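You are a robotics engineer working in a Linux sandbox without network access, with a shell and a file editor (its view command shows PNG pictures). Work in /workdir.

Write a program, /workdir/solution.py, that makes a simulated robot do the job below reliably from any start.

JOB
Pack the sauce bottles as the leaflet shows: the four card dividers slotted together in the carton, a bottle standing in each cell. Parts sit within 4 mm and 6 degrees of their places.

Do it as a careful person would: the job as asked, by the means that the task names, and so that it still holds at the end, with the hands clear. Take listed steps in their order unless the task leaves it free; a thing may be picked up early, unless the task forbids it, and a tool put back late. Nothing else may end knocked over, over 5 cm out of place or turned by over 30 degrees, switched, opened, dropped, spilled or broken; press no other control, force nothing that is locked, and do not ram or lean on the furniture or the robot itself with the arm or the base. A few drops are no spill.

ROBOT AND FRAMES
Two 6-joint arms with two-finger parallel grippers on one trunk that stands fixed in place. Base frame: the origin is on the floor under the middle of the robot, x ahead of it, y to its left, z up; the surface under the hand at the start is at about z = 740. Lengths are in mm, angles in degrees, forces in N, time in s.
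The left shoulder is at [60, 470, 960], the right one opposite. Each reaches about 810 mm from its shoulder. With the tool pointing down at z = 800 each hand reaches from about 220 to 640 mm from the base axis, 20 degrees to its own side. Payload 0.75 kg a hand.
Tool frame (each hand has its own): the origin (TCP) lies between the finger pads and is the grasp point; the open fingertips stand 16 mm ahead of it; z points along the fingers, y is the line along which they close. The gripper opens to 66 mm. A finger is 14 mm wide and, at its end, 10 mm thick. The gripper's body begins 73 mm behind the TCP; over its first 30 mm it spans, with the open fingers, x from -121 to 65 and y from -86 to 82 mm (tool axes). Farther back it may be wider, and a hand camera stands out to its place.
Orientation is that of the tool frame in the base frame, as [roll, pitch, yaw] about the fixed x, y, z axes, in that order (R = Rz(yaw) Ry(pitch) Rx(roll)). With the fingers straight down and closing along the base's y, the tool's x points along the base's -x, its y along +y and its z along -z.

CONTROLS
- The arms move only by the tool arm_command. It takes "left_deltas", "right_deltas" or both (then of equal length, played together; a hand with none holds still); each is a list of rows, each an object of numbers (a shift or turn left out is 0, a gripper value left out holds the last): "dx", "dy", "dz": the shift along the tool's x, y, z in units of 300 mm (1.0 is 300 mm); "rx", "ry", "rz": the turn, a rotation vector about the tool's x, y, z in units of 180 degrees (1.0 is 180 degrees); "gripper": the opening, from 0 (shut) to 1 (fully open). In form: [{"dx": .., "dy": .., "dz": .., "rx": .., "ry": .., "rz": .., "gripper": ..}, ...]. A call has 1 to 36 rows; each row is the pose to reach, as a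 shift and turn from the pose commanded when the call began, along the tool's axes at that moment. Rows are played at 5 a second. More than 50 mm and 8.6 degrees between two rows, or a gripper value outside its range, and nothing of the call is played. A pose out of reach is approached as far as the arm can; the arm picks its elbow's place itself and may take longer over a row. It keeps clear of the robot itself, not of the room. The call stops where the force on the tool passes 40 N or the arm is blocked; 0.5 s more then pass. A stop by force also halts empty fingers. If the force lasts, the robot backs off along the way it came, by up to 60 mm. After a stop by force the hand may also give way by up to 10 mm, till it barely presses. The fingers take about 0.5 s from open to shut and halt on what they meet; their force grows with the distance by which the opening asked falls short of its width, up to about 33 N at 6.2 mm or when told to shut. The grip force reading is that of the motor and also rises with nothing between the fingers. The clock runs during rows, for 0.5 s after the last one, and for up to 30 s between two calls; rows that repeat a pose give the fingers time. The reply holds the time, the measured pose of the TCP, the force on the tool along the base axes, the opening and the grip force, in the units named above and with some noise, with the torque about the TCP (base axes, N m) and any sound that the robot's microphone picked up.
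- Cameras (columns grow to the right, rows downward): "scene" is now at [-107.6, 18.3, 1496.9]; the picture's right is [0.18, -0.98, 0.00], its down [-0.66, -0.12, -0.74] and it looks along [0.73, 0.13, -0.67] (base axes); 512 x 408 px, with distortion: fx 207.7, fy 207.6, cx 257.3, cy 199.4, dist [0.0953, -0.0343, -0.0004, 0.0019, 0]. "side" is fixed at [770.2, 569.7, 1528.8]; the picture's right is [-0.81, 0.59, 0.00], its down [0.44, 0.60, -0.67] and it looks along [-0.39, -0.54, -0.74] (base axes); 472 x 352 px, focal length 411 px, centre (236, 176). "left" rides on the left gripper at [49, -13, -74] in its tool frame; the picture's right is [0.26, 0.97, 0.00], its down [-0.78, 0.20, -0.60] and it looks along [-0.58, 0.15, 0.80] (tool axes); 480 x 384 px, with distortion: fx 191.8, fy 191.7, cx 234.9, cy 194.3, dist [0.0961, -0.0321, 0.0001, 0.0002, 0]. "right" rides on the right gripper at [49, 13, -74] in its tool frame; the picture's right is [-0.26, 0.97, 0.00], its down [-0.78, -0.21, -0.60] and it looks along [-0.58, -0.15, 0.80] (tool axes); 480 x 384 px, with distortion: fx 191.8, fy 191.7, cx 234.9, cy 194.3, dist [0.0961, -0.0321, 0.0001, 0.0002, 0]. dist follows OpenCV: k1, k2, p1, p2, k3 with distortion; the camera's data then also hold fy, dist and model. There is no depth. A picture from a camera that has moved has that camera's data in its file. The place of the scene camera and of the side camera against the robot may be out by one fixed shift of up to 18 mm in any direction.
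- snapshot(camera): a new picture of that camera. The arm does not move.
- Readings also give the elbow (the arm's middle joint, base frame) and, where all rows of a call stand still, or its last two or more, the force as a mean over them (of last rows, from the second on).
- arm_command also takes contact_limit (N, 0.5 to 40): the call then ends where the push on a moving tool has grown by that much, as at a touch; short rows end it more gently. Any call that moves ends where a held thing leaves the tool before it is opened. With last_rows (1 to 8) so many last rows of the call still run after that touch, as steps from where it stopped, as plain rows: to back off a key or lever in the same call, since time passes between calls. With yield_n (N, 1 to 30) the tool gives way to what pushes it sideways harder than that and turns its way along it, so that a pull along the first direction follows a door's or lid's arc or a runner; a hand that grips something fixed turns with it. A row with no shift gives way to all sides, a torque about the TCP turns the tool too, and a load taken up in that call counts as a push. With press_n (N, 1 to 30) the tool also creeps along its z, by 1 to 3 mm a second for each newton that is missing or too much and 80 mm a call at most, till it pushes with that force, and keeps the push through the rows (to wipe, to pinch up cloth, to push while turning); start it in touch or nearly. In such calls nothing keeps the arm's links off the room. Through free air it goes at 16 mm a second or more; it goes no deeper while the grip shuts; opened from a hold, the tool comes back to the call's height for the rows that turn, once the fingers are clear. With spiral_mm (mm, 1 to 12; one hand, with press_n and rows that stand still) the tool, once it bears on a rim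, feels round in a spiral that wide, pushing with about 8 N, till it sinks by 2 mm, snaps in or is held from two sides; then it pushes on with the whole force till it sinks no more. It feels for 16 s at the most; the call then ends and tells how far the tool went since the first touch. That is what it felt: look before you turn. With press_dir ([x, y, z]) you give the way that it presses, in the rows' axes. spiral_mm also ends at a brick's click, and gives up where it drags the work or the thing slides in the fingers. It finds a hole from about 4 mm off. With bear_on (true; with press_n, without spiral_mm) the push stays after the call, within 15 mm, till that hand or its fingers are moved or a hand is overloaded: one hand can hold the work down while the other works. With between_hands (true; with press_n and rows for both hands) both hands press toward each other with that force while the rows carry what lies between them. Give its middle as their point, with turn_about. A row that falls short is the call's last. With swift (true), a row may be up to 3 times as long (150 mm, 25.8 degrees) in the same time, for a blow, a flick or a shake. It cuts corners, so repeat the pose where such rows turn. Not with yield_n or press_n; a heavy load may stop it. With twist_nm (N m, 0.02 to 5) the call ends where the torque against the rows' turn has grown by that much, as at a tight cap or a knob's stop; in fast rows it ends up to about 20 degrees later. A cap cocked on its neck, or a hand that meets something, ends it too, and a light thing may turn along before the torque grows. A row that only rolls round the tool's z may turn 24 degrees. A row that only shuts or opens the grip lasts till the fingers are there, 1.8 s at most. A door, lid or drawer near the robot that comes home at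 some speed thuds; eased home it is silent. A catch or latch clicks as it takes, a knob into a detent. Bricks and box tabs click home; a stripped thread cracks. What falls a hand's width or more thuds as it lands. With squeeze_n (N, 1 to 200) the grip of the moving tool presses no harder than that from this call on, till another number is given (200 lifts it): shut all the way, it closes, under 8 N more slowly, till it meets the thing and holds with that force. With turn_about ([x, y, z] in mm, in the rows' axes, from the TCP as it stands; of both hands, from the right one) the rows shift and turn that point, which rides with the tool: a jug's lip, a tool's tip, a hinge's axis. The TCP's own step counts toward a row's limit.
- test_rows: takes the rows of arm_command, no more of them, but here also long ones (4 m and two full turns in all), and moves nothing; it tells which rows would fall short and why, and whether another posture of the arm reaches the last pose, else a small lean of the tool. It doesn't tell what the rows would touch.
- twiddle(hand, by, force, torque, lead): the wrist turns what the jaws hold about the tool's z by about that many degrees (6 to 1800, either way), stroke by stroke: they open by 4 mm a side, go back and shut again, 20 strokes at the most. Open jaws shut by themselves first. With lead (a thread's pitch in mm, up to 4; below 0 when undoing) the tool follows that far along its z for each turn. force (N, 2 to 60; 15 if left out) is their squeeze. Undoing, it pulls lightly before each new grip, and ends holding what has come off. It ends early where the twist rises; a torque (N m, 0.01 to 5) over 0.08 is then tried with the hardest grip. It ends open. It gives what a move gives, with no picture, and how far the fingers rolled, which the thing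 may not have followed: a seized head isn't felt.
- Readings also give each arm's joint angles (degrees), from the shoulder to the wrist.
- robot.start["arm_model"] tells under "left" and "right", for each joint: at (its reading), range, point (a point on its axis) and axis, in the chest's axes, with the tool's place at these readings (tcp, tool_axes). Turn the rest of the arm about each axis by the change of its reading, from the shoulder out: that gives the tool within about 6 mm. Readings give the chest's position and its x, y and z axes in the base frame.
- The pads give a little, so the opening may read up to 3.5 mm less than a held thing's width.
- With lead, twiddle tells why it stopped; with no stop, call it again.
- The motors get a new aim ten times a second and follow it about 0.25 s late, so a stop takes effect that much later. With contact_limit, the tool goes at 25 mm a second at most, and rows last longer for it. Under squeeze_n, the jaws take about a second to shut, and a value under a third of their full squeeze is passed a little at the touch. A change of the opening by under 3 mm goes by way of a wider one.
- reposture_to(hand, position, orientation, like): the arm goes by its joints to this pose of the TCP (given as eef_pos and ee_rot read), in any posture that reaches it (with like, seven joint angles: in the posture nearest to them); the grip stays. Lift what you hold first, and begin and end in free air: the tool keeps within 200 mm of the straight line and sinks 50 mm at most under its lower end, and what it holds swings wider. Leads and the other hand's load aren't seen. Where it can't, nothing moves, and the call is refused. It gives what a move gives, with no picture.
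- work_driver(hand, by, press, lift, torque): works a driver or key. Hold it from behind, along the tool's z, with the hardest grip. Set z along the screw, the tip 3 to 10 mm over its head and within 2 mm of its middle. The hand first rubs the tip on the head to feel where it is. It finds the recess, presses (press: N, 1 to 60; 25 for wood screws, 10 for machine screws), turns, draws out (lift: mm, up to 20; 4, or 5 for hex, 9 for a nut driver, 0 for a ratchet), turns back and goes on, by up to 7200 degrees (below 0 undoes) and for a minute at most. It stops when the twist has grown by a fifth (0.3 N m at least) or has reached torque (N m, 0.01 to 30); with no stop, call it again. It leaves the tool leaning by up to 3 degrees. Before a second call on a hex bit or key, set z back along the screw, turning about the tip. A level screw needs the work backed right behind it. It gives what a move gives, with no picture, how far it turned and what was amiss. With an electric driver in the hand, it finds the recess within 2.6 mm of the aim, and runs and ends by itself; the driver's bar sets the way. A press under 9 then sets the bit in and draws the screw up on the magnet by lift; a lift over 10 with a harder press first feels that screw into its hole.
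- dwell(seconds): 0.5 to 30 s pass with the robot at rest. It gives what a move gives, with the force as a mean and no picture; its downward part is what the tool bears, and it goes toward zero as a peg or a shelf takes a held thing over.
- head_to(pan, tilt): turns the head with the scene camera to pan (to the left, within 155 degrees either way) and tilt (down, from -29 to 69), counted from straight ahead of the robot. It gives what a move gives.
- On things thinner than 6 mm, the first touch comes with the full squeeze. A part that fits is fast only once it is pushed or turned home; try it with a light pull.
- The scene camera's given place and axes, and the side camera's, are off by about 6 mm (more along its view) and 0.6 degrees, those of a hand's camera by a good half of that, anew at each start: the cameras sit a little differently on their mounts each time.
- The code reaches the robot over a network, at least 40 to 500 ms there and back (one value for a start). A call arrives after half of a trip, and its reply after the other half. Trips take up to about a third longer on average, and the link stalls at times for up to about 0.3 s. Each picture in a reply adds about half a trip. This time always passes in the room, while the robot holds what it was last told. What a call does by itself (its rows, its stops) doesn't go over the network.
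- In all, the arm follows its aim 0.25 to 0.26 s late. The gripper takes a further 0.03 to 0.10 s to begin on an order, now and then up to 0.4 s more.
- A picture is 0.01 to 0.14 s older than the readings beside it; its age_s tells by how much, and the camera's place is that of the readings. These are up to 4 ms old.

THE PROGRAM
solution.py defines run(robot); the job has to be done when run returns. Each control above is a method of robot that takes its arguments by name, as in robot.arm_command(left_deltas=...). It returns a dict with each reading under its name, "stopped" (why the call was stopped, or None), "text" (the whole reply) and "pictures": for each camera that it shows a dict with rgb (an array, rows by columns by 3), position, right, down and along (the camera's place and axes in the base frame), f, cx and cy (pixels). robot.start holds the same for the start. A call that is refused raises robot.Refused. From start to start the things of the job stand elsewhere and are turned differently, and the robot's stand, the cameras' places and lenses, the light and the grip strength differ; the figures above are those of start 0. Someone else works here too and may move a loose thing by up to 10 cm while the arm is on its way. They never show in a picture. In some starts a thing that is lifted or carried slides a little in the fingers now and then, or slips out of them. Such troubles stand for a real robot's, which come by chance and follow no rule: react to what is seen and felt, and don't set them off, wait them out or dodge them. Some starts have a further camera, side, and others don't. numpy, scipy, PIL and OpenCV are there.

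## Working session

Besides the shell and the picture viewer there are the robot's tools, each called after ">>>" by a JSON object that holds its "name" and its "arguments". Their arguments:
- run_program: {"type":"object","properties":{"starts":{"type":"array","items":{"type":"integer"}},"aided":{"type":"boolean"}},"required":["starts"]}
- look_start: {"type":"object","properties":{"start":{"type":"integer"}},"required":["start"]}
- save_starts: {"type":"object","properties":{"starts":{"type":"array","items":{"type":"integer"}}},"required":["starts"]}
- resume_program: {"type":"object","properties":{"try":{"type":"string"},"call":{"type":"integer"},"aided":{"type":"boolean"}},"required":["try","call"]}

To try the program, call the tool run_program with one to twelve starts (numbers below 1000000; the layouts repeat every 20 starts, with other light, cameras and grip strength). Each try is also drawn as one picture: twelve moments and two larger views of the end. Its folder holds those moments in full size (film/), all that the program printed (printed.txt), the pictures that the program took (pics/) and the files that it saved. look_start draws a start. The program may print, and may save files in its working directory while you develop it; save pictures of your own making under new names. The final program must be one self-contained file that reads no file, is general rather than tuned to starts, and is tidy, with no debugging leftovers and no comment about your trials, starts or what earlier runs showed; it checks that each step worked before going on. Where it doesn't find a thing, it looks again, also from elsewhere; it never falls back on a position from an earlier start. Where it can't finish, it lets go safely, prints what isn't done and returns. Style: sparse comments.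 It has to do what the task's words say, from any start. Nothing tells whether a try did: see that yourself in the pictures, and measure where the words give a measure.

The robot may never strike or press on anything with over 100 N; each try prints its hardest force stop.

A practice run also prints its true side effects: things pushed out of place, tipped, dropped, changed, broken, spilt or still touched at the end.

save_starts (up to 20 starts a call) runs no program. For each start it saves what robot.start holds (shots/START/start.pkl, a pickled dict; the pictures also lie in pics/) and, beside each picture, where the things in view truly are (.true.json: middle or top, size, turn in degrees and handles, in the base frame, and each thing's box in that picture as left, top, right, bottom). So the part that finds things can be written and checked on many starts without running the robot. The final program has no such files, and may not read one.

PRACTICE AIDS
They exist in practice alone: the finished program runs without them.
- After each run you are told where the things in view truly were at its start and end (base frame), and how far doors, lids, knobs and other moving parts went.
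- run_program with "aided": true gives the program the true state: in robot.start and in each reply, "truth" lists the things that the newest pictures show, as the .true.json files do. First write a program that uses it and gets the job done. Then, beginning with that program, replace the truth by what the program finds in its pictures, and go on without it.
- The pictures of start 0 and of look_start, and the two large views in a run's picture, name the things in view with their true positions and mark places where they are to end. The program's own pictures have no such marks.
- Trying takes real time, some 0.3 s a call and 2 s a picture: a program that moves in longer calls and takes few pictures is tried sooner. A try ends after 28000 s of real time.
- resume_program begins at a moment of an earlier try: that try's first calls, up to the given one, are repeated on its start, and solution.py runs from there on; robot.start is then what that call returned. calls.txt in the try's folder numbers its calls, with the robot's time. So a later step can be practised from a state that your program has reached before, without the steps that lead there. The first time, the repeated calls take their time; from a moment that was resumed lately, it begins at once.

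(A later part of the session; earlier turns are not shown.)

>>> {"name": "run_program", "arguments": {"starts": [6], "aided": true}}

```text
start 6: the program ran to its end; ended at 176 s after 141 calls; force stops 0; side effects: none; picture: runs/005_start6/film.png
truly, at the start (base frame, mm): bottle carton middle [417.0, 15.0, 792.0], turned -79.0 degrees; card divider middle [336.0, 201.0, 786.0], turned -82.0 degrees; card divider middle [380.0, 206.0, 786.0], turned -82.0 degrees; card divider middle [425.0, 212.0, 786.0], turned -82.0 degrees; card divider middle [469.0, 218.0, 786.0], turned -82.0 degrees; sauce bottle middle [414.0, -162.0, 788.0], turned 97.0 degrees; sauce bottle middle [391.0, -256.0, 788.0], turned 144.0 degrees; sauce bottle middle [477.0, -340.0, 788.0], turned -92.0 degrees; sauce bottle middle [538.0, -286.0, 788.0], turned -111.0 degrees; sauce bottle middle [330.0, -359.0, 788.0], turned -174.0 degrees; sauce bottle middle [561.0, -134.0, 788.0], turned -96.0 degrees; sauce bottle middle [346.0, -155.0, 788.0], turned -180.0 degrees; sauce bottle middle [280.0, -215.0, 788.0], turned 40.0 degrees; sauce bottle middle [484.0, -191.0, 788.0], turned 40.0 degrees; divider holder middle [402.0, 209.0, 755.0], turned -82.0 degrees; lock lead middle [368.0, 394.0, 743.0]
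truly, at the end (base frame, mm): bottle carton middle [351.0, 6.0, 792.0], turned -80.0 degrees; card divider middle [373.0, 11.0, 784.0], turned -80.0 degrees; card divider middle [328.0, 2.0, 784.0], turned -80.0 degrees; card divider middle [346.0, 29.0, 784.0], turned 11.0 degrees; card divider middle [474.0, 218.0, 786.0], turned -84.0 degrees; sauce bottle middle [414.0, -162.0, 788.0], turned 97.0 degrees; sauce bottle middle [391.0, -256.0, 788.0], turned 144.0 degrees; sauce bottle middle [477.0, -340.0, 788.0], turned -92.0 degrees; sauce bottle middle [538.0, -286.0, 788.0], turned -111.0 degrees; sauce bottle middle [330.0, -359.0, 788.0], turned -174.0 degrees; sauce bottle middle [561.0, -134.0, 788.0], turned -96.0 degrees; sauce bottle middle [346.0, -155.0, 788.0], turned -180.0 degrees; sauce bottle middle [280.0, -215.0, 788.0], turned 40.0 degrees; sauce bottle middle [484.0, -191.0, 788.0], turned 40.0 degrees; divider holder middle [407.0, 210.0, 755.0], turned -84.0 degrees; lock lead middle [368.0, 394.0, 743.0]
0.2 -1.7  3.1] gap 1.8
h68 miss [-2.49 -0.45 -0.31] 0.6 lag [ 0.29 -0.08 -1.06 -0.05  0.61 -0.31] F [ 0.5 -0.2  3. ] gap 1.8
h55 miss [-1.91  0.22 -0.02] 0.4 lag [-0.38 -0.24 -0.77  0.19  0.18 -0.42] F [ 0.9 -0.4  2.6] gap 1.8
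h42 miss [-1.78  0.65 -0.42] 0.4 lag [-0.38 -0.24 -0.87  0.31  0.23 -0.38] F [ 0.9 -0.8  2.8] gap 1.8
  see in box score 0.45 n 345 [ 1.47 -2.    0.22 -0.27 -0.03  0.03] sd [0.38 0.2  0.2  0.22 0.2  0.14] 0.2s
  see in card2 score 1.00 n 26 [-0.1  -0.01  0.25  0.04  0.14  0.04] sd [1.03 0.22 0.47 0.18 0.43 0.17] 0.0s
  see inR box score 0.09 n 546 [ 0.18 -0.05  0.14  0.   -0.03 -0.01] sd [0.41 0.29 0.31 0.11 0.22 0.1 ] 0.2s
  see inR card2 score 0.08 n 101 [ 0.09  0.02  0.04 -0.   -0.03 -0.01] sd [1.1  0.37 0.53 0.3  0.41 0.24] 0.0s
h30 miss [-0.79  0.21  0.28] 0.3 lag [-0.37 -0.04 -1.16  0.31  0.81 -0.49] F [ 0.8 -0.5  3.2] gap 1.8
h18 miss [-0.95  0.51  0.03] 0.3 lag [-0.39 -0.28 -0.73  0.22  0.25 -0.29] F [ 1.8 -0.6  2.8] gap 1.8
h8 miss [-0.81  0.14 -0.31] 0.5 lag [-0.35 -0.46 -0.43  0.08  0.03 -0.08] F [ 1.7 -0.5  2.9] gap 1.8
h0 miss [-0.47  0.16  0.  ] 0.1 lag [-0.36 -0.31 -0.71  0.03  0.36  0.02] F [0.3 1.  3.4] gap 1.8
  see in box score 0.41 n 181 [-0.95 -0.41 -0.01 -0.01  0.18  0.14] sd [0.25 0.19 0.17 0.19 0.15 0.19] 0.2s
  see in card2 score 1.00 n 24 [-0.13 -0.01  0.15  0.04  0.07  0.  ] sd [1.03 0.22 0.44 0.17 0.42 0.16] 0.0s
  see inR box score 0.08 n 632 [ 0.15 -0.04  0.13  0.    0.01 -0.  ] sd [0.41 0.3  0.31 0.11 0.22 0.11] 0.2s
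  see inR card2 score 0.03 n 84 [ 0.   -0.06 -0.05  0.    0.02  0.01] sd [1.12 0.41 0.5  0.28 0.4  0.27] 0.0s
h-5 miss [-1.47  0.35 -4.78] 0.7 lag [-0.25 -0.68 -0.86  0.05  0.74 -0.08] F [-0.4  2.1  8.3] gap 1.8
h-10 miss [-3.3   1.61 -8.88] 1.0 lag [ 0.22 -1.08 -0.91  0.17  0.45 -0.15] F [-0.6 -1.6 12.2] gap 1.8
  see done box score 0.71 n 534 [ 0.53 -2.76 -0.17 -0.51  0.11 -0.41] sd [0.35 0.23 0.26 0.19 0.21 0.13] 0.3s
[[ 0.3   1.06  0.14  0.28  0.38 -0.07]
 [-0.34 -0.31 -0.68  0.38 -0.01 -0.5 ]] [-0.69 -1.95  1.25  1.74  1.08  1.83] [ 0.    0.06 -0.05  2.16  0.    0.  ]
wall miss [-1.15  0.16  1.52] 0.5 lag [-0.26 -0.09 -0.73 -0.3   0.12  0.29] F [-0.4  1.5  4.7] gap 10.3
drag miss [-4.5  -1.92  1.09] 0.6 lag [-0.64  1.23 -0.81 -0.4   0.14 -0.31] F [  7.9 -12.2  -2.2] gap 10.3
drag miss [-5.72 -2.19  1.22] 0.8 lag [-0.84  1.35 -0.95 -0.55  0.16 -0.23] F [  6.5 -10.8  -2. ] gap 10.3
drag miss [-2.13 -0.53  0.32] 0.8 lag [-0.55  1.53 -1.38 -0.58  0.76 -0.11] F [  6.4 -11.1  -2.4] gap 10.2
```

```bash
cd /workdir
sed -n 1,52p runs/005_start6/printed.txt | sed 's/  */ /g' | cut -c1-150;  grep -E "^(at|shut|up|pre)" runs/005_start6/printed.txt | tail -12| sed 's/  */ /g'; ls runs/005_start6/*.png | xargs -n1 basename | tr '\n' ' '
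```

```text
mount 0.8796990043042427 [ 2.04 0.87 4.28 0.1 -0.64 0.72]
 see box box score 0.68 n 749 [ 8.02 -6.25 -11.41 0.17 -1.84 -1.26] sd [0.35 0.29 0.49 0.19 0.32 0.19] 0.4s
 see box rack score 0.92 n 71 [-0.72 2.27 0.74 0.11 0.19 -0.5 ] sd [0.22 0.41 0.62 0.26 0.13 0.2 ] 0.1s
mount 0.9105802279300791 [ 3.57 -2.93 -0.87 0.07 0.34 0.26]
 see boxR box score 0.82 n 435 [-9.13 -0.83 -7.9 0.27 1.25 0.2 ] sd [0.91 0.44 0.85 0.28 0.46 0.29] 0.4s
 see boxR rack score 0.63 n 58 [-0.25 0.73 0.43 0.03 0.14 -0.2 ] sd [0.55 1.15 0.93 0.45 0.22 0.3 ] 0.1s
pre miss [-0.92 2.06 -4.58] 0.7 lag [ 0.21 0.56 -0.44 0.41 0.39 -0.3 ] F [ 4.4 -5. -1.9] gap 29.8
 see rack rack score 0.90 n 405 [ 3.83 -2. -0.71 -0.21 0.04 -0.89] sd [0.33 0.26 0.23 0.16 0.25 0.16] 0.4s
 see rack box score 0.34 n 352 [ 1.25 0.16 -1.87 0.52 -0.02 0.33] sd [0.45 0.34 0.34 0.11 0.14 0.2 ] 0.1s
pre2 miss [-0.44 1.19 -1.24] 0.5 lag [-0.37 -0.69 -0.2 0.48 -0.01 -0.15] F [ 1.8 -0.9 2.9] gap 29.8
 see rack rack score 0.87 n 249 [ 0.54 0.14 0.04 0.01 0.03 -0. ] sd [0.89 0.17 0.13 0.1 0.21 0.13] 0.2s
 see rack box score 0.47 n 319 [ 1.21 0.46 -0.6 0.17 0. 0.36] sd [0.39 0.61 0.27 0.08 0.1 0.19] 0.1s
at miss [ 0.21 0.84 -0.16] 0.3 lag [-0.33 -0.51 -0.35 0.56 0.37 -0.52] F [1. 0.5 2.9] gap 29.8
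at miss [ 0.21 0.84 -0.16] 0.3 lag [-0.33 -0.51 -0.35 0.56 0.37 -0.52] F [1. 0.5 2.9] gap 29.8
shut miss [-0.12 1.47 -0.07] 0.5 lag [-0.36 -0.48 -0.27 1.15 0.09 -0.79] F [0.6 0.6 5.3] gap 2.0
up miss [ 0.98 1.39 -2.21] 0.8 lag [-0.28 0.53 0.69 0.74 -0.17 -1.18] F [ 0.6 0.5 -4.1] gap 2.0
 see held card0 score 0.67 n 27 [-0.15 2.53 2.01 0.04 1.86 -0.37] sd [1.56 0.25 1.25 0.3 1.22 0.45] 0.1s
 see held rack score 0.91 n 290 [ 0.52 1.05 -1.29 -0.05 0.11 -0.62] sd [0.42 0.33 0.4 0.18 0.24 0.18] 0.2s
 see held box score 0.93 n 142 [ 0.26 -0.12 -1.34 0.3 -0.06 -0.02] sd [0.33 0.3 0.58 0.19 0.16 0.21] 0.1s
over miss [-1.83 0.34 0.37] 0.8 lag [-0.34 -0.46 0.34 0.07 0.08 -0.66] F [-8.4 9.5 -1. ] gap 2.0
 see over box score 0.79 n 351 [ 1.28 -1.45 3.67 -0.49 0.04 0.08] sd [0.28 0.38 0.29 0.26 0.25 0.17] 0.1s
 see over card0 score 0.42 n 35 [ 0.01 0.04 -0.19 0.01 -0.02 -0.03] sd [1.48 0.22 1.18 0.26 1.2 0.38] 0.0s
 see overR box score 0.77 n 364 [ 0.08 -0.04 0.06 0.03 -0.05 0.06] sd [0.64 0.32 0.68 0.17 0.37 0.18] 0.1s
 see overR card0 score 0.27 n 226 [ 3.16 0.76 0.8 -0.26 -1.74 -0.5 ] sd [0.68 0.64 0.55 0.43 0.41 0.32] 0.1s
rim miss [-1.23 1.04 1.13] 0.3 lag [ 0.35 1.1 0.13 -0.26 0.35 0.27] F [ 1.3 -2.8 -3. ] gap 2.0
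 see rim box score 0.80 n 348 [-0.03 -0.33 0.21 -0.09 0.09 -0.02] sd [0.23 0.35 0.23 0.22 0.21 0.14] 0.2s
 see rim card0 score 0.39 n 36 [-0.01 0. -0.06 -0.01 -0.01 -0. ] sd [1.45 0.2 1.15 0.24 1.19 0.35] 0.0s
 see rimR box score 0.78 n 345 [ 0.08 -0.04 0.03 -0.02 -0.03 0.01] sd [0.53 0.26 0.58 0.15 0.33 0.15] 0.1s
 see rimR card0 score 0.26 n 224 [ 3.09 0.46 1.2 -0.17 -1.46 -0.38] sd [0.69 0.56 0.55 0.4 0.43 0.29] 0.1s
h94 miss [-0.65 -1.09 2.04] 0.5 lag [ 0.16 -0.33 -0.5 -0.16 0.51 0.3 ] F [-1.2 1.2 1.7] gap 2.0
h85 miss [-0.13 -0.46 1.47] 0.7 lag [-0.43 -0.5 -0.21 0.28 0.15 0.24] F [0.5 0.5 3.1] gap 2.0
 see in box score 0.75 n 295 [ 0.08 -0.61 0.31 -0.08 0.07 -0.11] sd [0.2 0.4 0.18 0.21 0.21 0.13] 0.1s
 see in card0 score 0.39 n 30 [-0.01 0. -0.03 -0. -0. 0. ] sd [1.44 0.2 1.13 0.23 1.19 0.34] 0.0s
 see inR box score 0.74 n 337 [-0.19 -0.22 0.12 -0.02 0.16 0. ] sd [0.48 0.24 0.52 0.13 0.3 0.13] 0.1s
 see inR card0 score 0.28 n 194 [ 2.83 0.16 1.14 -0.02 -1.67 -0.38] sd [0.74 0.49 0.6 0.39 0.48 0.28] 0.1s
h77 miss [ 1.25 -0.45 2.16] 0.4 lag [-0.25 -0.55 -0.08 -0.23 0.18 0.26] F [-1.4 1.4 3. ] gap 2.0
h68 miss [ 1.25 -0.01 2.69] 0.3 lag [ 0.4 -0.52 0.03 0.01 -0.07 0.2 ] F [ 1.7 -2.1 1.6] gap 2.0
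h55 miss [0.22 0.54 1.21] 0.4 lag [ 0.35 -0.43 -0.39 0.01 0.15 0.35] F [-0.3 -0.4 3.5] gap 2.0
h42 miss [0.66 0.12 1.54] 0.4 lag [ 0.35 -0.52 -0.15 0.08 0.02 0.21] F [-3.5 2.2 1. ] gap 2.0
 see in box score 0.59 n 223 [ 0.14 -1.42 0.24 -0.39 -0.17 -0.17] sd [0.13 0.39 0.15 0.2 0.21 0.14] 0.2s
 see in card0 score 0.96 n 23 [ 0.01 0.13 -1.09 -0.08 -0.52 -0.17] sd [1.1 0.18 1.01 0.22 0.96 0.29] 0.0s
 see inR box score 0.69 n 383 [-0.16 -0.12 0.08 -0.02 0.03 -0.02] sd [0.47 0.23 0.46 0.12 0.3 0.12] 0.1s
 see inR card0 score 0.26 n 156 [ 1.21 -0.03 1.19 -0.04 -1.12 -0.23] sd [0.89 0.45 0.61 0.39 0.56 0.29] 0.0s
h30 miss [-0.83 -1.23 2.82] 0.6 lag [-0.5 -0.15 -0.67 0.34 0.64 0.15] F [-2.5 2.4 3.3] gap 2.0
h18 miss [-1.46 -0.11 0.69] 0.3 lag [-0.45 -0.3 -0.74 0.04 0.44 0.11] F [ 0.9 -1. 3. ] gap 2.0
h8 miss [-1.05 -0.18 0.35] 0.3 lag [-0.43 -0.41 -0.61 0.04 0.4 0.15] F [ 1.7 -1.4 2.9] gap 2.0
h0 miss [-1.43 0.06 -3.96] 0.4 lag [-0.41 -0.75 -0.86 -0.21 0.88 0.46] F [0.6 0.5 7.7] gap 2.0
 see in box score 0.54 n 132 [ 0.95 -1.28 1.06 -0.15 -0.12 0.29] sd [0.18 0.29 0.16 0.18 0.22 0.17] 0.1s
 see in card0 score 0.46 n 23 [ 0. 0.02 -0.17 0.02 -0.02 -0.04] sd [1.1 0.18 0.98 0.21 0.95 0.29] 0.0s
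 see inR box score 0.61 n 433 [-0.02 -0.22 0.17 -0.02 0.06 -0.01] sd [0.44 0.22 0.41 0.12 0.29 0.12] 0.1s
 see inR card0 score 0.23 n 121 [ 0.24 -0.05 0.62 0.07 -0.59 -0.13] sd [0.97 0.49 0.67 0.4 0.62 0.31] 0.0s
h-5 miss [-0.84 0.07 -6.97] 0.2 lag [-0.43 -1.13 -0.71 0.02 1.08 0.07] F [-5.2 5.1 10. ] gap 2.0
pre miss [-0.48 2.74 -1.72] 0.7 lag [ 0.35 0.78 -0.42 0.68 0.19 -0.27] F [ 5.4 -4.8 -1.1] gap 30.0
pre2 miss [ 0.48 1.41 -0.48] 0.6 lag [-0.36 -0.6 -0.28 0.96 0.17 -0.38] F [2.3 0.2 2.2] gap 30.0
at miss [-0.44 1.83 -1.3 ] 0.5 lag [ 0.26 -0.55 -0.57 1.06 0.49 -0.52] F [ 1.2 -1.6 2.5] gap 30.0
at miss [-0.4 0.52 -1.72] 0.6 lag [ 0.21 0.59 -0.35 0.68 0.21 -0.28] F [ 6.6 -4.2 -3.8] gap 30.0
shut miss [ 0.4 0.44 -2. ] 0.7 lag [ 0.22 0.44 -0.14 0.89 0.11 -0.46] F [ 2.7 -2.2 -0.1] gap 1.5
up miss [0.17 0.17 0.36] 0.3 lag [ 0.14 0.62 0.69 0.72 -0.18 -0.82] F [ 0.8 -1.5 -4.1] gap 1.5
pre miss [-3.09 3.14 -0.67] 0.9 lag [ 0.3 1.05 -0.65 0.65 0.31 -0.1 ] F [ 7. -4.3 -1.6] gap 29.8
pre2 miss [-0.7 1.03 -0.72] 0.2 lag [-0.35 -0.33 -0.68 0.56 0.46 -0.15] F [ 1.6 -0.8 3.4] gap 29.8
at miss [ 0.24 0.97 -1.05] 0.3 lag [-0.26 -0.47 -0.56 0.77 0.54 -0.13] F [ 0.6 -0.5 3.3] gap 29.8
at miss [ 0.24 0.97 -1.05] 0.3 lag [-0.26 -0.47 -0.56 0.77 0.54 -0.13] F [ 0.6 -0.5 3.3] gap 29.8
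shut miss [0.45 1.41 0.46] 0.4 lag [-0.24 -0.37 -0.3 1.21 0.02 -0.73] F [ 3.4 -1.7 5.2] gap 1.8
up miss [2.13 2.57 1.7 ] 1.0 lag [-0.13 0.77 0.95 1.18 -0.36 -1.4 ] F [ 0.7 0.1 -4.6] gap 1.8
film.png o01_box.png o02_boxR.png o03_rack.png o04_rack.png o05_held.png o06_over.png o07_overR.png o08_rim.png o09_rimR.png o10_in.png o11_inR.png o12_in.png o13_inR.png o14_in.png o15_inR.png o16_done.png o17_rack.png o18_rack.png o19_held.png o20_over.png o21_overR.png o22_rim.png o23_rimR.png o24_in.png o25_inR.png o26_in.png o27_inR.png o28_in.png o29_inR.png o30_done.png o31_rack.png o32_rack.png o33_held.png o34_over.png o35_overR.png o36_rim.png o37_rimR.png o38_in.png o39_inR.png o40_in.png o41_inR.png o42_in.png o43_inR.png o44_done.png 
```

```bash
cd /workdir; ls; ls dev runs; wc -l dev/*.py
```

```text
dev
pics
runs
shots
solution.py
start0
dev:
base.py
dbg.py
e1.py
e2.py
e3.py
p1_geom.py
p2_vision.py
p3_world.py
show.py
vis0.py

runs:
001_start0
003_start6
004_start6
005_start6
  114 dev/base.py
   10 dev/dbg.py
   24 dev/e1.py
   47 dev/e2.py
   89 dev/e3.py
  142 dev/p1_geom.py
  253 dev/p2_vision.py
  231 dev/p3_world.py
   22 dev/show.py
  137 dev/vis0.py
 1069 total
```

```bash
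cd /workdir/dev; cat p1_geom.py p2_vision.py
```

```text
"""Packs nine sauce bottles into a carton with four slotted card dividers."""
import itertools

import cv2
import numpy as np
from numpy.linalg import inv, norm
from scipy import ndimage
from scipy.spatial.transform import Rotation

TABLE = 740.0
BOX_HALF, BOX_HIGH, BOX_WALL, BOX_FLOOR = 78.5, 104.0, 3.8, 4.5
PAD_FACE, PAD_TOP, PITCH, SLIT = 67.5, 85.5, 46.0, 4.0
CARD_HALF, CARD_HIGH, CARD_THICK = 73.0, 80.0, 3.0
RACK_FLOOR, RACK_PITCH = 6.0, 45.0
BOTTLE_R, BOTTLE_HIGH, CAP_R, CAP_FOOT = 19.0, 96.0, 10.0, 80.0
UP = np.array([0.0, 0.0, 1.0])
DOWN = np.diag([-1.0, 1.0, -1.0])


def rz(deg):
    c, s = np.cos(np.radians(deg)), np.sin(np.radians(deg))
    return np.array([[c, -s, 0], [s, c, 0], [0, 0, 1]])


def ry(deg):
    c, s = np.cos(np.radians(deg)), np.sin(np.radians(deg))
    return np.array([[c, 0, s], [0, 1, 0], [-s, 0, c]])


def pose(R=np.eye(3), p=(0, 0, 0)):
    T = np.eye(4)
    T[:3, :3], T[:3, 3] = R, p
    return T


def shift(x, y, z):
    return pose(p=(x, y, z))


def twist(v):
    """Pose from a shift (mm) and a rotation vector (degrees)."""
    return pose(cv2.Rodrigues(np.radians(np.asarray(v[3:], float)))[0], v[:3])


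def untwist(T):
    R = T[:3, :3]
    v = np.array([R[2, 1] - R[1, 2], R[0, 2] - R[2, 0], R[1, 0] - R[0, 1]]) / 2
    if np.trace(R) > 2.99:
        return np.r_[T[:3, 3], np.degrees(v) * (1 + v @ v / 6)]
    return np.r_[T[:3, 3], Rotation.from_matrix(R).as_rotvec(degrees=True)]


def blend(A, B, t):
    return A @ twist(untwist(inv(A) @ B) * t)


def apply(T, P):
    return np.asarray(P, float) @ T[:3, :3].T + T[:3, 3]


def unit(v):
    return v / np.maximum(norm(v, axis=-1, keepdims=True), 1e-9)


def wrap(deg, period=360.0):
    return (deg + period / 2) % period - period / 2


def heading(v):
    return np.degrees(np.arctan2(v[1], v[0]))


def tilt(T):
    return np.degrees(np.arccos(np.clip(T[2, 2], -1, 1)))


def hand_pose(p, yaw, lean=0.0):
    """Fingers down, leaning toward the heading yaw, closing across it."""
    return pose(rz(yaw) @ ry(-lean) @ DOWN, p)


class Kinematics:
    UPPER, FOREARM, HAND = np.array([59.55, 0, 300.0]), 300.0, 199.8
    JOINTS = [0, 1, 3, 4, 5, 6]

    def __init__(self, start, side):
        model = start["arm_model"][side]
        self.shoulder = np.add(model["point"][1], np.round(start["chest position"]))
        self.sign = np.sign(model["axis"][0][2])
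        self.range = np.array(model["range"])[self.JOINTS]

    def chain(self, q):
        """Tool pose, joint axes and a point on each axis."""
        s = self.sign
        R0 = rz(s * q[0])
        elbow = self.shoulder + R0 @ ry(q[1]) @ self.UPPER
        R1 = R0 @ ry(q[1] + q[2])
        wrist = elbow + R1[:, 2] * self.FOREARM
        R2 = R1 @ rz(s * q[3])
        R3 = R2 @ ry(q[4]) @ rz(s * q[5])
        axes = np.array([s * UP, R0[:, 1], R0[:, 1], s * R1[:, 2], R2[:, 1], s * R3[:, 2]])
        points = np.array([self.shoulder, self.shoulder, elbow, wrist, wrist, wrist])
        return pose(R3, wrist + R3[:, 2] * self.HAND), axes, points

    def forward(self, q):
        return self.chain(q)[0]

    def stretch(self, T):
        return norm(T[:3, 3] - T[:3, 2] * self.HAND - self.shoulder)

    def inverse(self, T):
        w = T[:3, 3] - T[:3, 2] * self.HAND - self.shoulder
        a, b, d = norm(self.UPPER), self.FOREARM, norm(w)
        if not 100 < d < a + b:
            return None
        bend = np.arccos((d * d - a * a - b * b) / (2 * a * b))
        upper = np.arctan2(norm(w[:2]), w[2]) - np.arctan2(b * np.sin(bend), a + b * np.cos(bend))
        offset = np.arctan2(self.UPPER[0], self.UPPER[2])
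        q1, q2 = np.degrees([upper - offset, bend + offset])
        R = (rz(heading(w)) @ ry(q1 + q2)).T @ T[:3, :3]
        q4 = np.degrees(np.arccos(np.clip(R[2, 2], -1, 1)))
        s = self.sign
        return np.array([s * heading(w), q1, q2, s * heading(R[:, 2]), q4, s * heading([-R[2, 0], R[2, 1]])])

    def reaches(self, T, limit=603.0):
        q = self.inverse(T)
        return (q is not None and self.stretch(T) < limit and q[4] > 12 and abs(q[3]) < 110
                and (q > self.range[:, 0] + 4).all() and (q < self.range[:, 1] - 4).all())

    def weight(self, q, load):
        """Gravity torque on each joint (N m) with a load (kg) at the fingers."""
        T, axes, points = self.chain(q)
        elbow, wrist = points[2], points[3]
        parts = [(0.9, (self.shoulder + elbow) / 2, 2), (0.8, (elbow + wrist) / 2, 3),
                 (0.9, wrist + T[:3, 2] * 90, 6), (load, T[:3, 3], 6)]
        torque = np.zeros(6)
        for mass, at, n in parts:
            arm = at - points[:n]
            torque[:n] += mass * 0.00981 * (axes[:n, 1] * arm[:, 0] - axes[:n, 0] * arm[:, 1])
        return torque


# Expected colour steps across an edge, as weights on log RGB.
WARMER = np.array([1.0, 0.0, -1.0]) / 0.25
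BRIGHTER = np.ones(3) / 3 / 0.22
REDDER = np.array([1.0, -1.0, 0.0]) / 0.25
YELLOWER = np.array([0.0, 1.0, -1.0]) / 0.35
COLD, WARM, LIT, OTHER = range(4)


def lookup(image, uv):
    flat = uv.reshape(-1, 2).astype(np.float32)
    grid = np.vstack([flat, np.zeros((1024 - len(flat) % 1024, 2), np.float32)]).reshape(-1, 1024, 2)
    out = cv2.remap(image, grid, None, cv2.INTER_LINEAR, borderMode=cv2.BORDER_REPLICATE)
    return out.reshape((-1,) + image.shape[2:])[:len(flat)].reshape(uv.shape[:-1] + image.shape[2:])


class View:
    def __init__(self, picture):
        self.rgb = picture["rgb"]
        U, _, V = np.linalg.svd(np.c_[picture["right"], picture["down"], picture["along"]])
        self.given = pose(U @ V, picture["position"])
        self.f = np.array([picture["f"], picture.get("fy", picture["f"])])
        self.c = np.array([picture["cx"], picture["cy"]])
        self.dist = np.array(picture.get("dist", np.zeros(5)), float)
        self.size = np.array(self.rgb.shape[1::-1])
        self.smooth = cv2.GaussianBlur(self.rgb.astype(np.float32), (0, 0), 0.5)
        self.log = np.log(cv2.GaussianBlur(self.smooth, (0, 0), 0.5) + 6)
        self.free = np.ones(self.rgb.shape[:2], np.uint8)

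    def pix(self, X):
        depth = np.maximum(X[..., 2], 1e-3)
        x, y = X[..., 0] / depth, X[..., 1] / depth
        r2 = np.minimum(x * x + y * y, 3.0)
        k1, k2, p1, p2, k3 = self.dist
        g = 1 + r2 * (k1 + r2 * (k2 + r2 * k3))
        u = x * g + 2 * p1 * x * y + p2 * (r2 + 2 * x * x)
        v = y * g + p1 * (r2 + 2 * y * y) + 2 * p2 * x * y
        return np.stack([u, v], -1) * self.f + self.c

    def rays(self, uv):
        K = np.array([[self.f[0], 0, self.c[0]], [0, self.f[1], self.c[1]], [0, 0, 1]])
        uv = np.asarray(uv, float).reshape(-1, 1, 2)
        xy = cv2.undistortPointsIter(uv, K, self.dist, None, None, (3, 30, 1e-6))[:, 0]
        return np.c_[xy, np.ones(len(xy))]

    def shows(self, X):
        uv = self.pix(X)
        inside = (X[..., 2] > 15) & (uv > 3).all(-1) & (uv < self.size - 4).all(-1)
        inside &= np.hypot(X[..., 0], X[..., 1]) < 1.55 * X[..., 2]
        return inside & (lookup(self.free, np.clip(uv, -1, 1e3)) > 0)

    def cover(self, X, margin):
        """Rules out the pixels in the convex hull of these camera-frame points."""
        hull = cv2.convexHull(np.clip(self.pix(X), -3000, 3000).astype(np.int32))
        cv2.fillConvexPoly(self.free, hull, 0)
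        cv2.polylines(self.free, [hull], True, 0, 2 * margin + 1)

    def normals(self, T, P, along, outward):
        """Picture normals of edges through P, on the side that outward points to."""
        uv = self.pix(apply(T, P))
        t = unit(self.pix(apply(T, P + along * 0.1)) - uv)
        n = np.c_[-t[:, 1], t[:, 0]]
        rate = ((self.pix(apply(T, P + outward * 0.1)) - uv) * n).sum(1) / 0.1
        return n * np.where(rate < 0, -1, 1)[:, None], np.abs(rate)

    def slopes(self, T, P, n):
        uv = self.pix(apply(T, P))
        return np.stack([((self.pix(apply(T @ twist(e * 0.01), P)) - uv) * n).sum(1) / 0.01 for e in np.eye(6)], 1)

    def across(self, image, uv, n, offsets):
        t = np.c_[n[:, 1], -n[:, 0]]
        line = uv[:, None] + offsets[None, :, None] * n[:, None]
        return sum(lookup(image, line + k * t[:, None]) for k in (-1, 0, 1)) / 3

    def edges(self, uv, n, want, reach):
        """Offset along n, to a fraction of a pixel, and strength of the best matching edge."""
        offsets = np.arange(-reach - 2, reach + 2.01, 0.5)
        level = (self.across(self.log, uv, n, offsets) * want[:, None]).sum(2)
        colour = self.across(self.smooth, uv, n, offsets)
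        step = level[:, 6:] - level[:, :-6]
        k = (step * (1 - 0.4 * (offsets[3:-3] / (reach + 1)) ** 2)).argmax(1)
        row = np.arange(len(uv))
        rise = ((colour[:, 2:] - colour[:, :-2]) * unit(colour[row, k + 6] - colour[row, k])[:, None]).sum(2)
        near = np.clip(k[:, None] + np.arange(5), 1, rise.shape[1] - 2)
        j = near[row, rise[row[:, None], near].argmax(1)]
        a, b, c = rise[row, j - 1], rise[row, j], rise[row, j + 1]
        fine = np.clip(0.5 * (a - c) / np.minimum(a - 2 * b + c, -1e-6), -1, 1)
        return offsets[1:-1][j] + 0.5 * fine, np.clip((step[row, k] - 0.3) / 0.6, 0, 1)


def cast(bodies, rays):
    """Distance to, and material of, what each camera ray meets first."""
    depth, material = np.full(len(rays), np.inf), np.full(len(rays), COLD)
    for shape, T in bodies:
        d, m = shape.cast(inv(T)[:3, 3], rays @ T[:3, :3])
        material = np.where(d < depth, m, material)
        depth = np.minimum(d, depth)
    return depth, material


class Blocks:
    """A body of boxes (low corner, high corner, material); a LIT box is warm with a light rim."""

    def __init__(self, boxes, gap=3.0):
        self.low, self.high, self.material = (np.array(v) for v in zip(*boxes))
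        P, along = [], []
        for low, high, axis in ((lo, hi, a) for lo, hi in zip(self.low, self.high) for a in range(3)):
            count = int((high[axis] - low[axis] - 5) / gap)
            for u, v in itertools.product((low, high), repeat=2):
                p = np.zeros((max(count, 0), 3))
                p[:, axis] = np.linspace(low[axis] + 4, high[axis] - 4, len(p))
                p[:, (axis + 1) % 3], p[:, (axis + 2) % 3] = u[(axis + 1) % 3], v[(axis + 2) % 3]
                P.append(p)
                along.append(np.tile(np.eye(3)[axis], (len(p), 1)))
        self.P, self.along = np.vstack(P), np.vstack(along)

    def cast(self, origin, rays):
        rays = np.where(np.abs(rays) < 1e-9, 1e-9, rays)[:, None]
        a, b = (self.low - origin) / rays, (self.high - origin) / rays
        enter, leave = np.minimum(a, b), np.maximum(a, b).min(2)
        depth = enter.max(2)
        depth = np.where((depth < leave) & (depth > 0), depth, np.inf)
        k, row = depth.argmin(1), np.arange(len(rays))
        material = self.material[k]
        top = (enter[row, k].argmax(1) == 2) & (self.high[k, 2] > self.high[self.material == LIT, 2].max(initial=0) - 1)
        return depth[row, k], np.where((material == LIT) & ~top, WARM, material)

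    def outline(self, view, T, others, side=1.2):
        bodies = [(self, T)] + list(others)
        X = apply(T, self.P)
        i = np.nonzero(view.shows(X))[0]
        i = i[cast(bodies, unit(X[i]))[0] > norm(X[i], axis=1) - 1.0]
        outward = unit(np.cross(self.P[i] - inv(T)[:3, 3], self.along[i]))
        n, rate = view.normals(T, self.P[i], self.along[i], outward)
        step = outward @ T[:3, :3].T * (side / np.maximum(rate, 1e-3))[:, None]
        a, b = cast(bodies, unit(X[i] + step))[1], cast(bodies, unit(X[i] - step))[1]
        warm, lit = (a > COLD) * 1 - (b > COLD), (a == LIT) * 1 - (b == LIT)
        want = np.where(warm[:, None] != 0, warm[:, None] * WARMER, lit[:, None] * BRIGHTER)
        good = (a != b) & (a != OTHER) & (b != OTHER)
        return self.P[i][good], n[good], want[good]


def turned(boxes, T):
    corners = [(apply(T, low), apply(T, high), material) for low, high, material in boxes]
    return [(np.minimum(a, b), np.maximum(a, b), material) for a, b, material in corners]


def carton_boxes():
    h, i, s = BOX_HALF, BOX_HALF - BOX_WALL, PITCH / 2
    side = [((i, -h, 2), (h, h, BOX_HIGH), WARM)]
    for a, b in ((-i, -s - SLIT / 2), (-s + SLIT / 2, s - SLIT / 2), (s + SLIT / 2, i)):
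        side.append(((PAD_FACE, a, BOX_FLOOR), (i, b, PAD_TOP), COLD))
    floor = [((-i, -i, 2), (i, i, BOX_FLOOR), WARM)]
    return floor + [box for k in range(4) for box in turned(side, pose(rz(90 * k)))]


def card_boxes(slots_up):
    """A divider along x, standing on z = 0."""
    h, t, s, half = CARD_HALF, CARD_THICK / 2, PITCH / 2, CARD_HIGH / 2
    whole, cut = ((0, half), (half, CARD_HIGH))[::1 if slots_up else -1]
    boxes = [((-h, -t, whole[0]), (h, t, whole[1]), LIT)]
    for a, b in ((-h, -s - SLIT / 2), (-s + SLIT / 2, s - SLIT / 2), (s + SLIT / 2, h)):
        boxes.append(((a, -t, cut[0]), (b, t, cut[1]), LIT))
    return boxes


class Fingers:
    """The outline of both fingers in the tool frame."""
    LINES = (((7.9, 4.9, 12.7), (13.5, 15.0, -13.3), (1, 0, 0), 14),
             ((-4.8, 1.1, 12.7), (-23.7, 6.0, -43.3), (-1, 0, 0), 24),
             ((-4.0, 0.7, 16.4), (2.0, 0.7, 18.2), (0, 0, 1), 4))
    PARTS = (((7, 1, 17), (-5, 1, 18), (7, 4, 16), (-5, 4, 17), (18, 4, -34), (18, 22, -34), (-27, 6, -52), (-27, 24, -52)),
             ((18, 4, -34), (18, 23, -34), (26, 4, -40), (26, 24, -40), (28, 5, -48), (28, 24, -48), (20, 6, -60),
              (20, 26, -60), (-27, 6, -52), (-27, 26, -52), (-20, 4, -75), (-20, 26, -75)))

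    def __init__(self, gap):
        self.gap = gap

    def both(self, P):
        return [(np.add(P, [0, self.gap / 2, 0])) * [1, k, 1] for k in (-1, 1)]

    def hide(self, view, T):
        for part in self.PARTS:
            for P in self.both(part):
                view.cover(apply(T, P), 4)

    def outline(self, view, T, others):
        lines = [(np.linspace(a, b, count), unit(b - a), outward) for *ends, outward, count in self.LINES
                 for a, b in self.both(ends)]
        P = np.vstack([line[0] for line in lines])
        along, outward = (np.vstack([np.tile(line[k], (len(line[0]), 1)) for line in lines]) for k in (1, 2))
        return P, view.normals(T, P, along, outward)[0], np.tile(BRIGHTER / 2, (len(P), 1))


class Fit:
    """Finds a shape's pose in a picture, from a guess with covariance."""

    def __init__(self, view, shape, guess, cov, others=lambda T: ()):
        self.view, self.shape, self.guess, self.others = view, shape, guess, others
        self.cov = cov + 1e-6 * np.eye(6)
        self.T, self.info, self.score, self.count = guess, np.zeros((6, 6)), 0.0, 0
        if self.search(self.cov) > 12:
            self.search(self.cov / 9)
        for reach in (3, 2, 2):
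            self.polish(reach)

    def outline(self):
        P, n, want = self.shape.outline(self.view, self.T, self.others(self.T))
        return P, n, want, self.view.pix(apply(self.T, P)), self.view.slopes(self.T, P, n)

    def search(self, cov):
        P, n, want, uv, J = self.outline()
        if len(P) < 12:
            return 0
        keep = np.linspace(0, len(P) - 1, min(len(P), 220)).astype(int)
        n, want, uv, J = n[keep], want[keep], uv[keep], J[keep]
        spread = np.sqrt(np.einsum("ij,jk,ik->i", J, cov, J))
        reach = int(min(3.5 * np.percentile(spread, 85), 60))
        if reach < 3:
            return reach
        level = (self.view.across(self.view.log, uv, n, np.arange(-reach - 1.5, reach + 2)) * want[:, None]).sum(2)
        table = np.clip(level[:, 3:] - level[:, :-3], -0.3, 1)
        rng = np.random.default_rng(0)
        root, weight = np.linalg.cholesky(cov), inv(cov)
        tries = 1.3 * rng.normal(size=(3000, 6)) @ root.T
        for scale in np.geomspace(0.5, 0.4 / reach, 8):
            soft = ndimage.gaussian_filter1d(ndimage.maximum_filter1d(table, 1 + 2 * int(scale * reach / 8)),
                                             max(0.6, scale * reach / 10))
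            cell = np.clip(np.rint(tries @ J.T).astype(int) + reach, 0, 2 * reach)
            merit = soft[np.arange(len(J)), cell].mean(1) - 0.004 * np.einsum("ij,jk,ik->i", tries, weight, tries)
            best = tries[np.argsort(-merit)[:60]]
            a, b, c = best[rng.integers(0, len(best), (3, 1500))]
            tries = np.vstack([best, a + 0.4 * (b - c) * rng.random((1500, 1)) + scale * rng.normal(size=(1500, 6)) @ root.T])
        self.T = self.T @ twist(best[0])
        return reach

    def polish(self, reach):
        P, n, want, uv, J = self.outline()
        self.count = len(P)
        if len(P) < 12:
            self.score = 0.0
            return
        offset, strength = self.view.edges(uv, n, want, reach)
        drift, prior, step = untwist(inv(self.guess) @ self.T), inv(self.cov), np.zeros(6)
        trust = 1 / (0.3 + len(P) / 150)
        for width in (reach, reach * 0.6, reach * 0.4):
            w = trust * strength / (1 + ((offset - J @ step) / width) ** 2) ** 2
            self.info = J.T @ (J * w[:, None])
            step = np.linalg.solve(self.info + prior, J.T @ (w * offset) - prior @ drift)
        self.T = self.T @ twist(step)
        self.points, self.support = P, strength * (np.abs(offset - J @ step) < 0.9)
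        self.score = self.support.mean()
```

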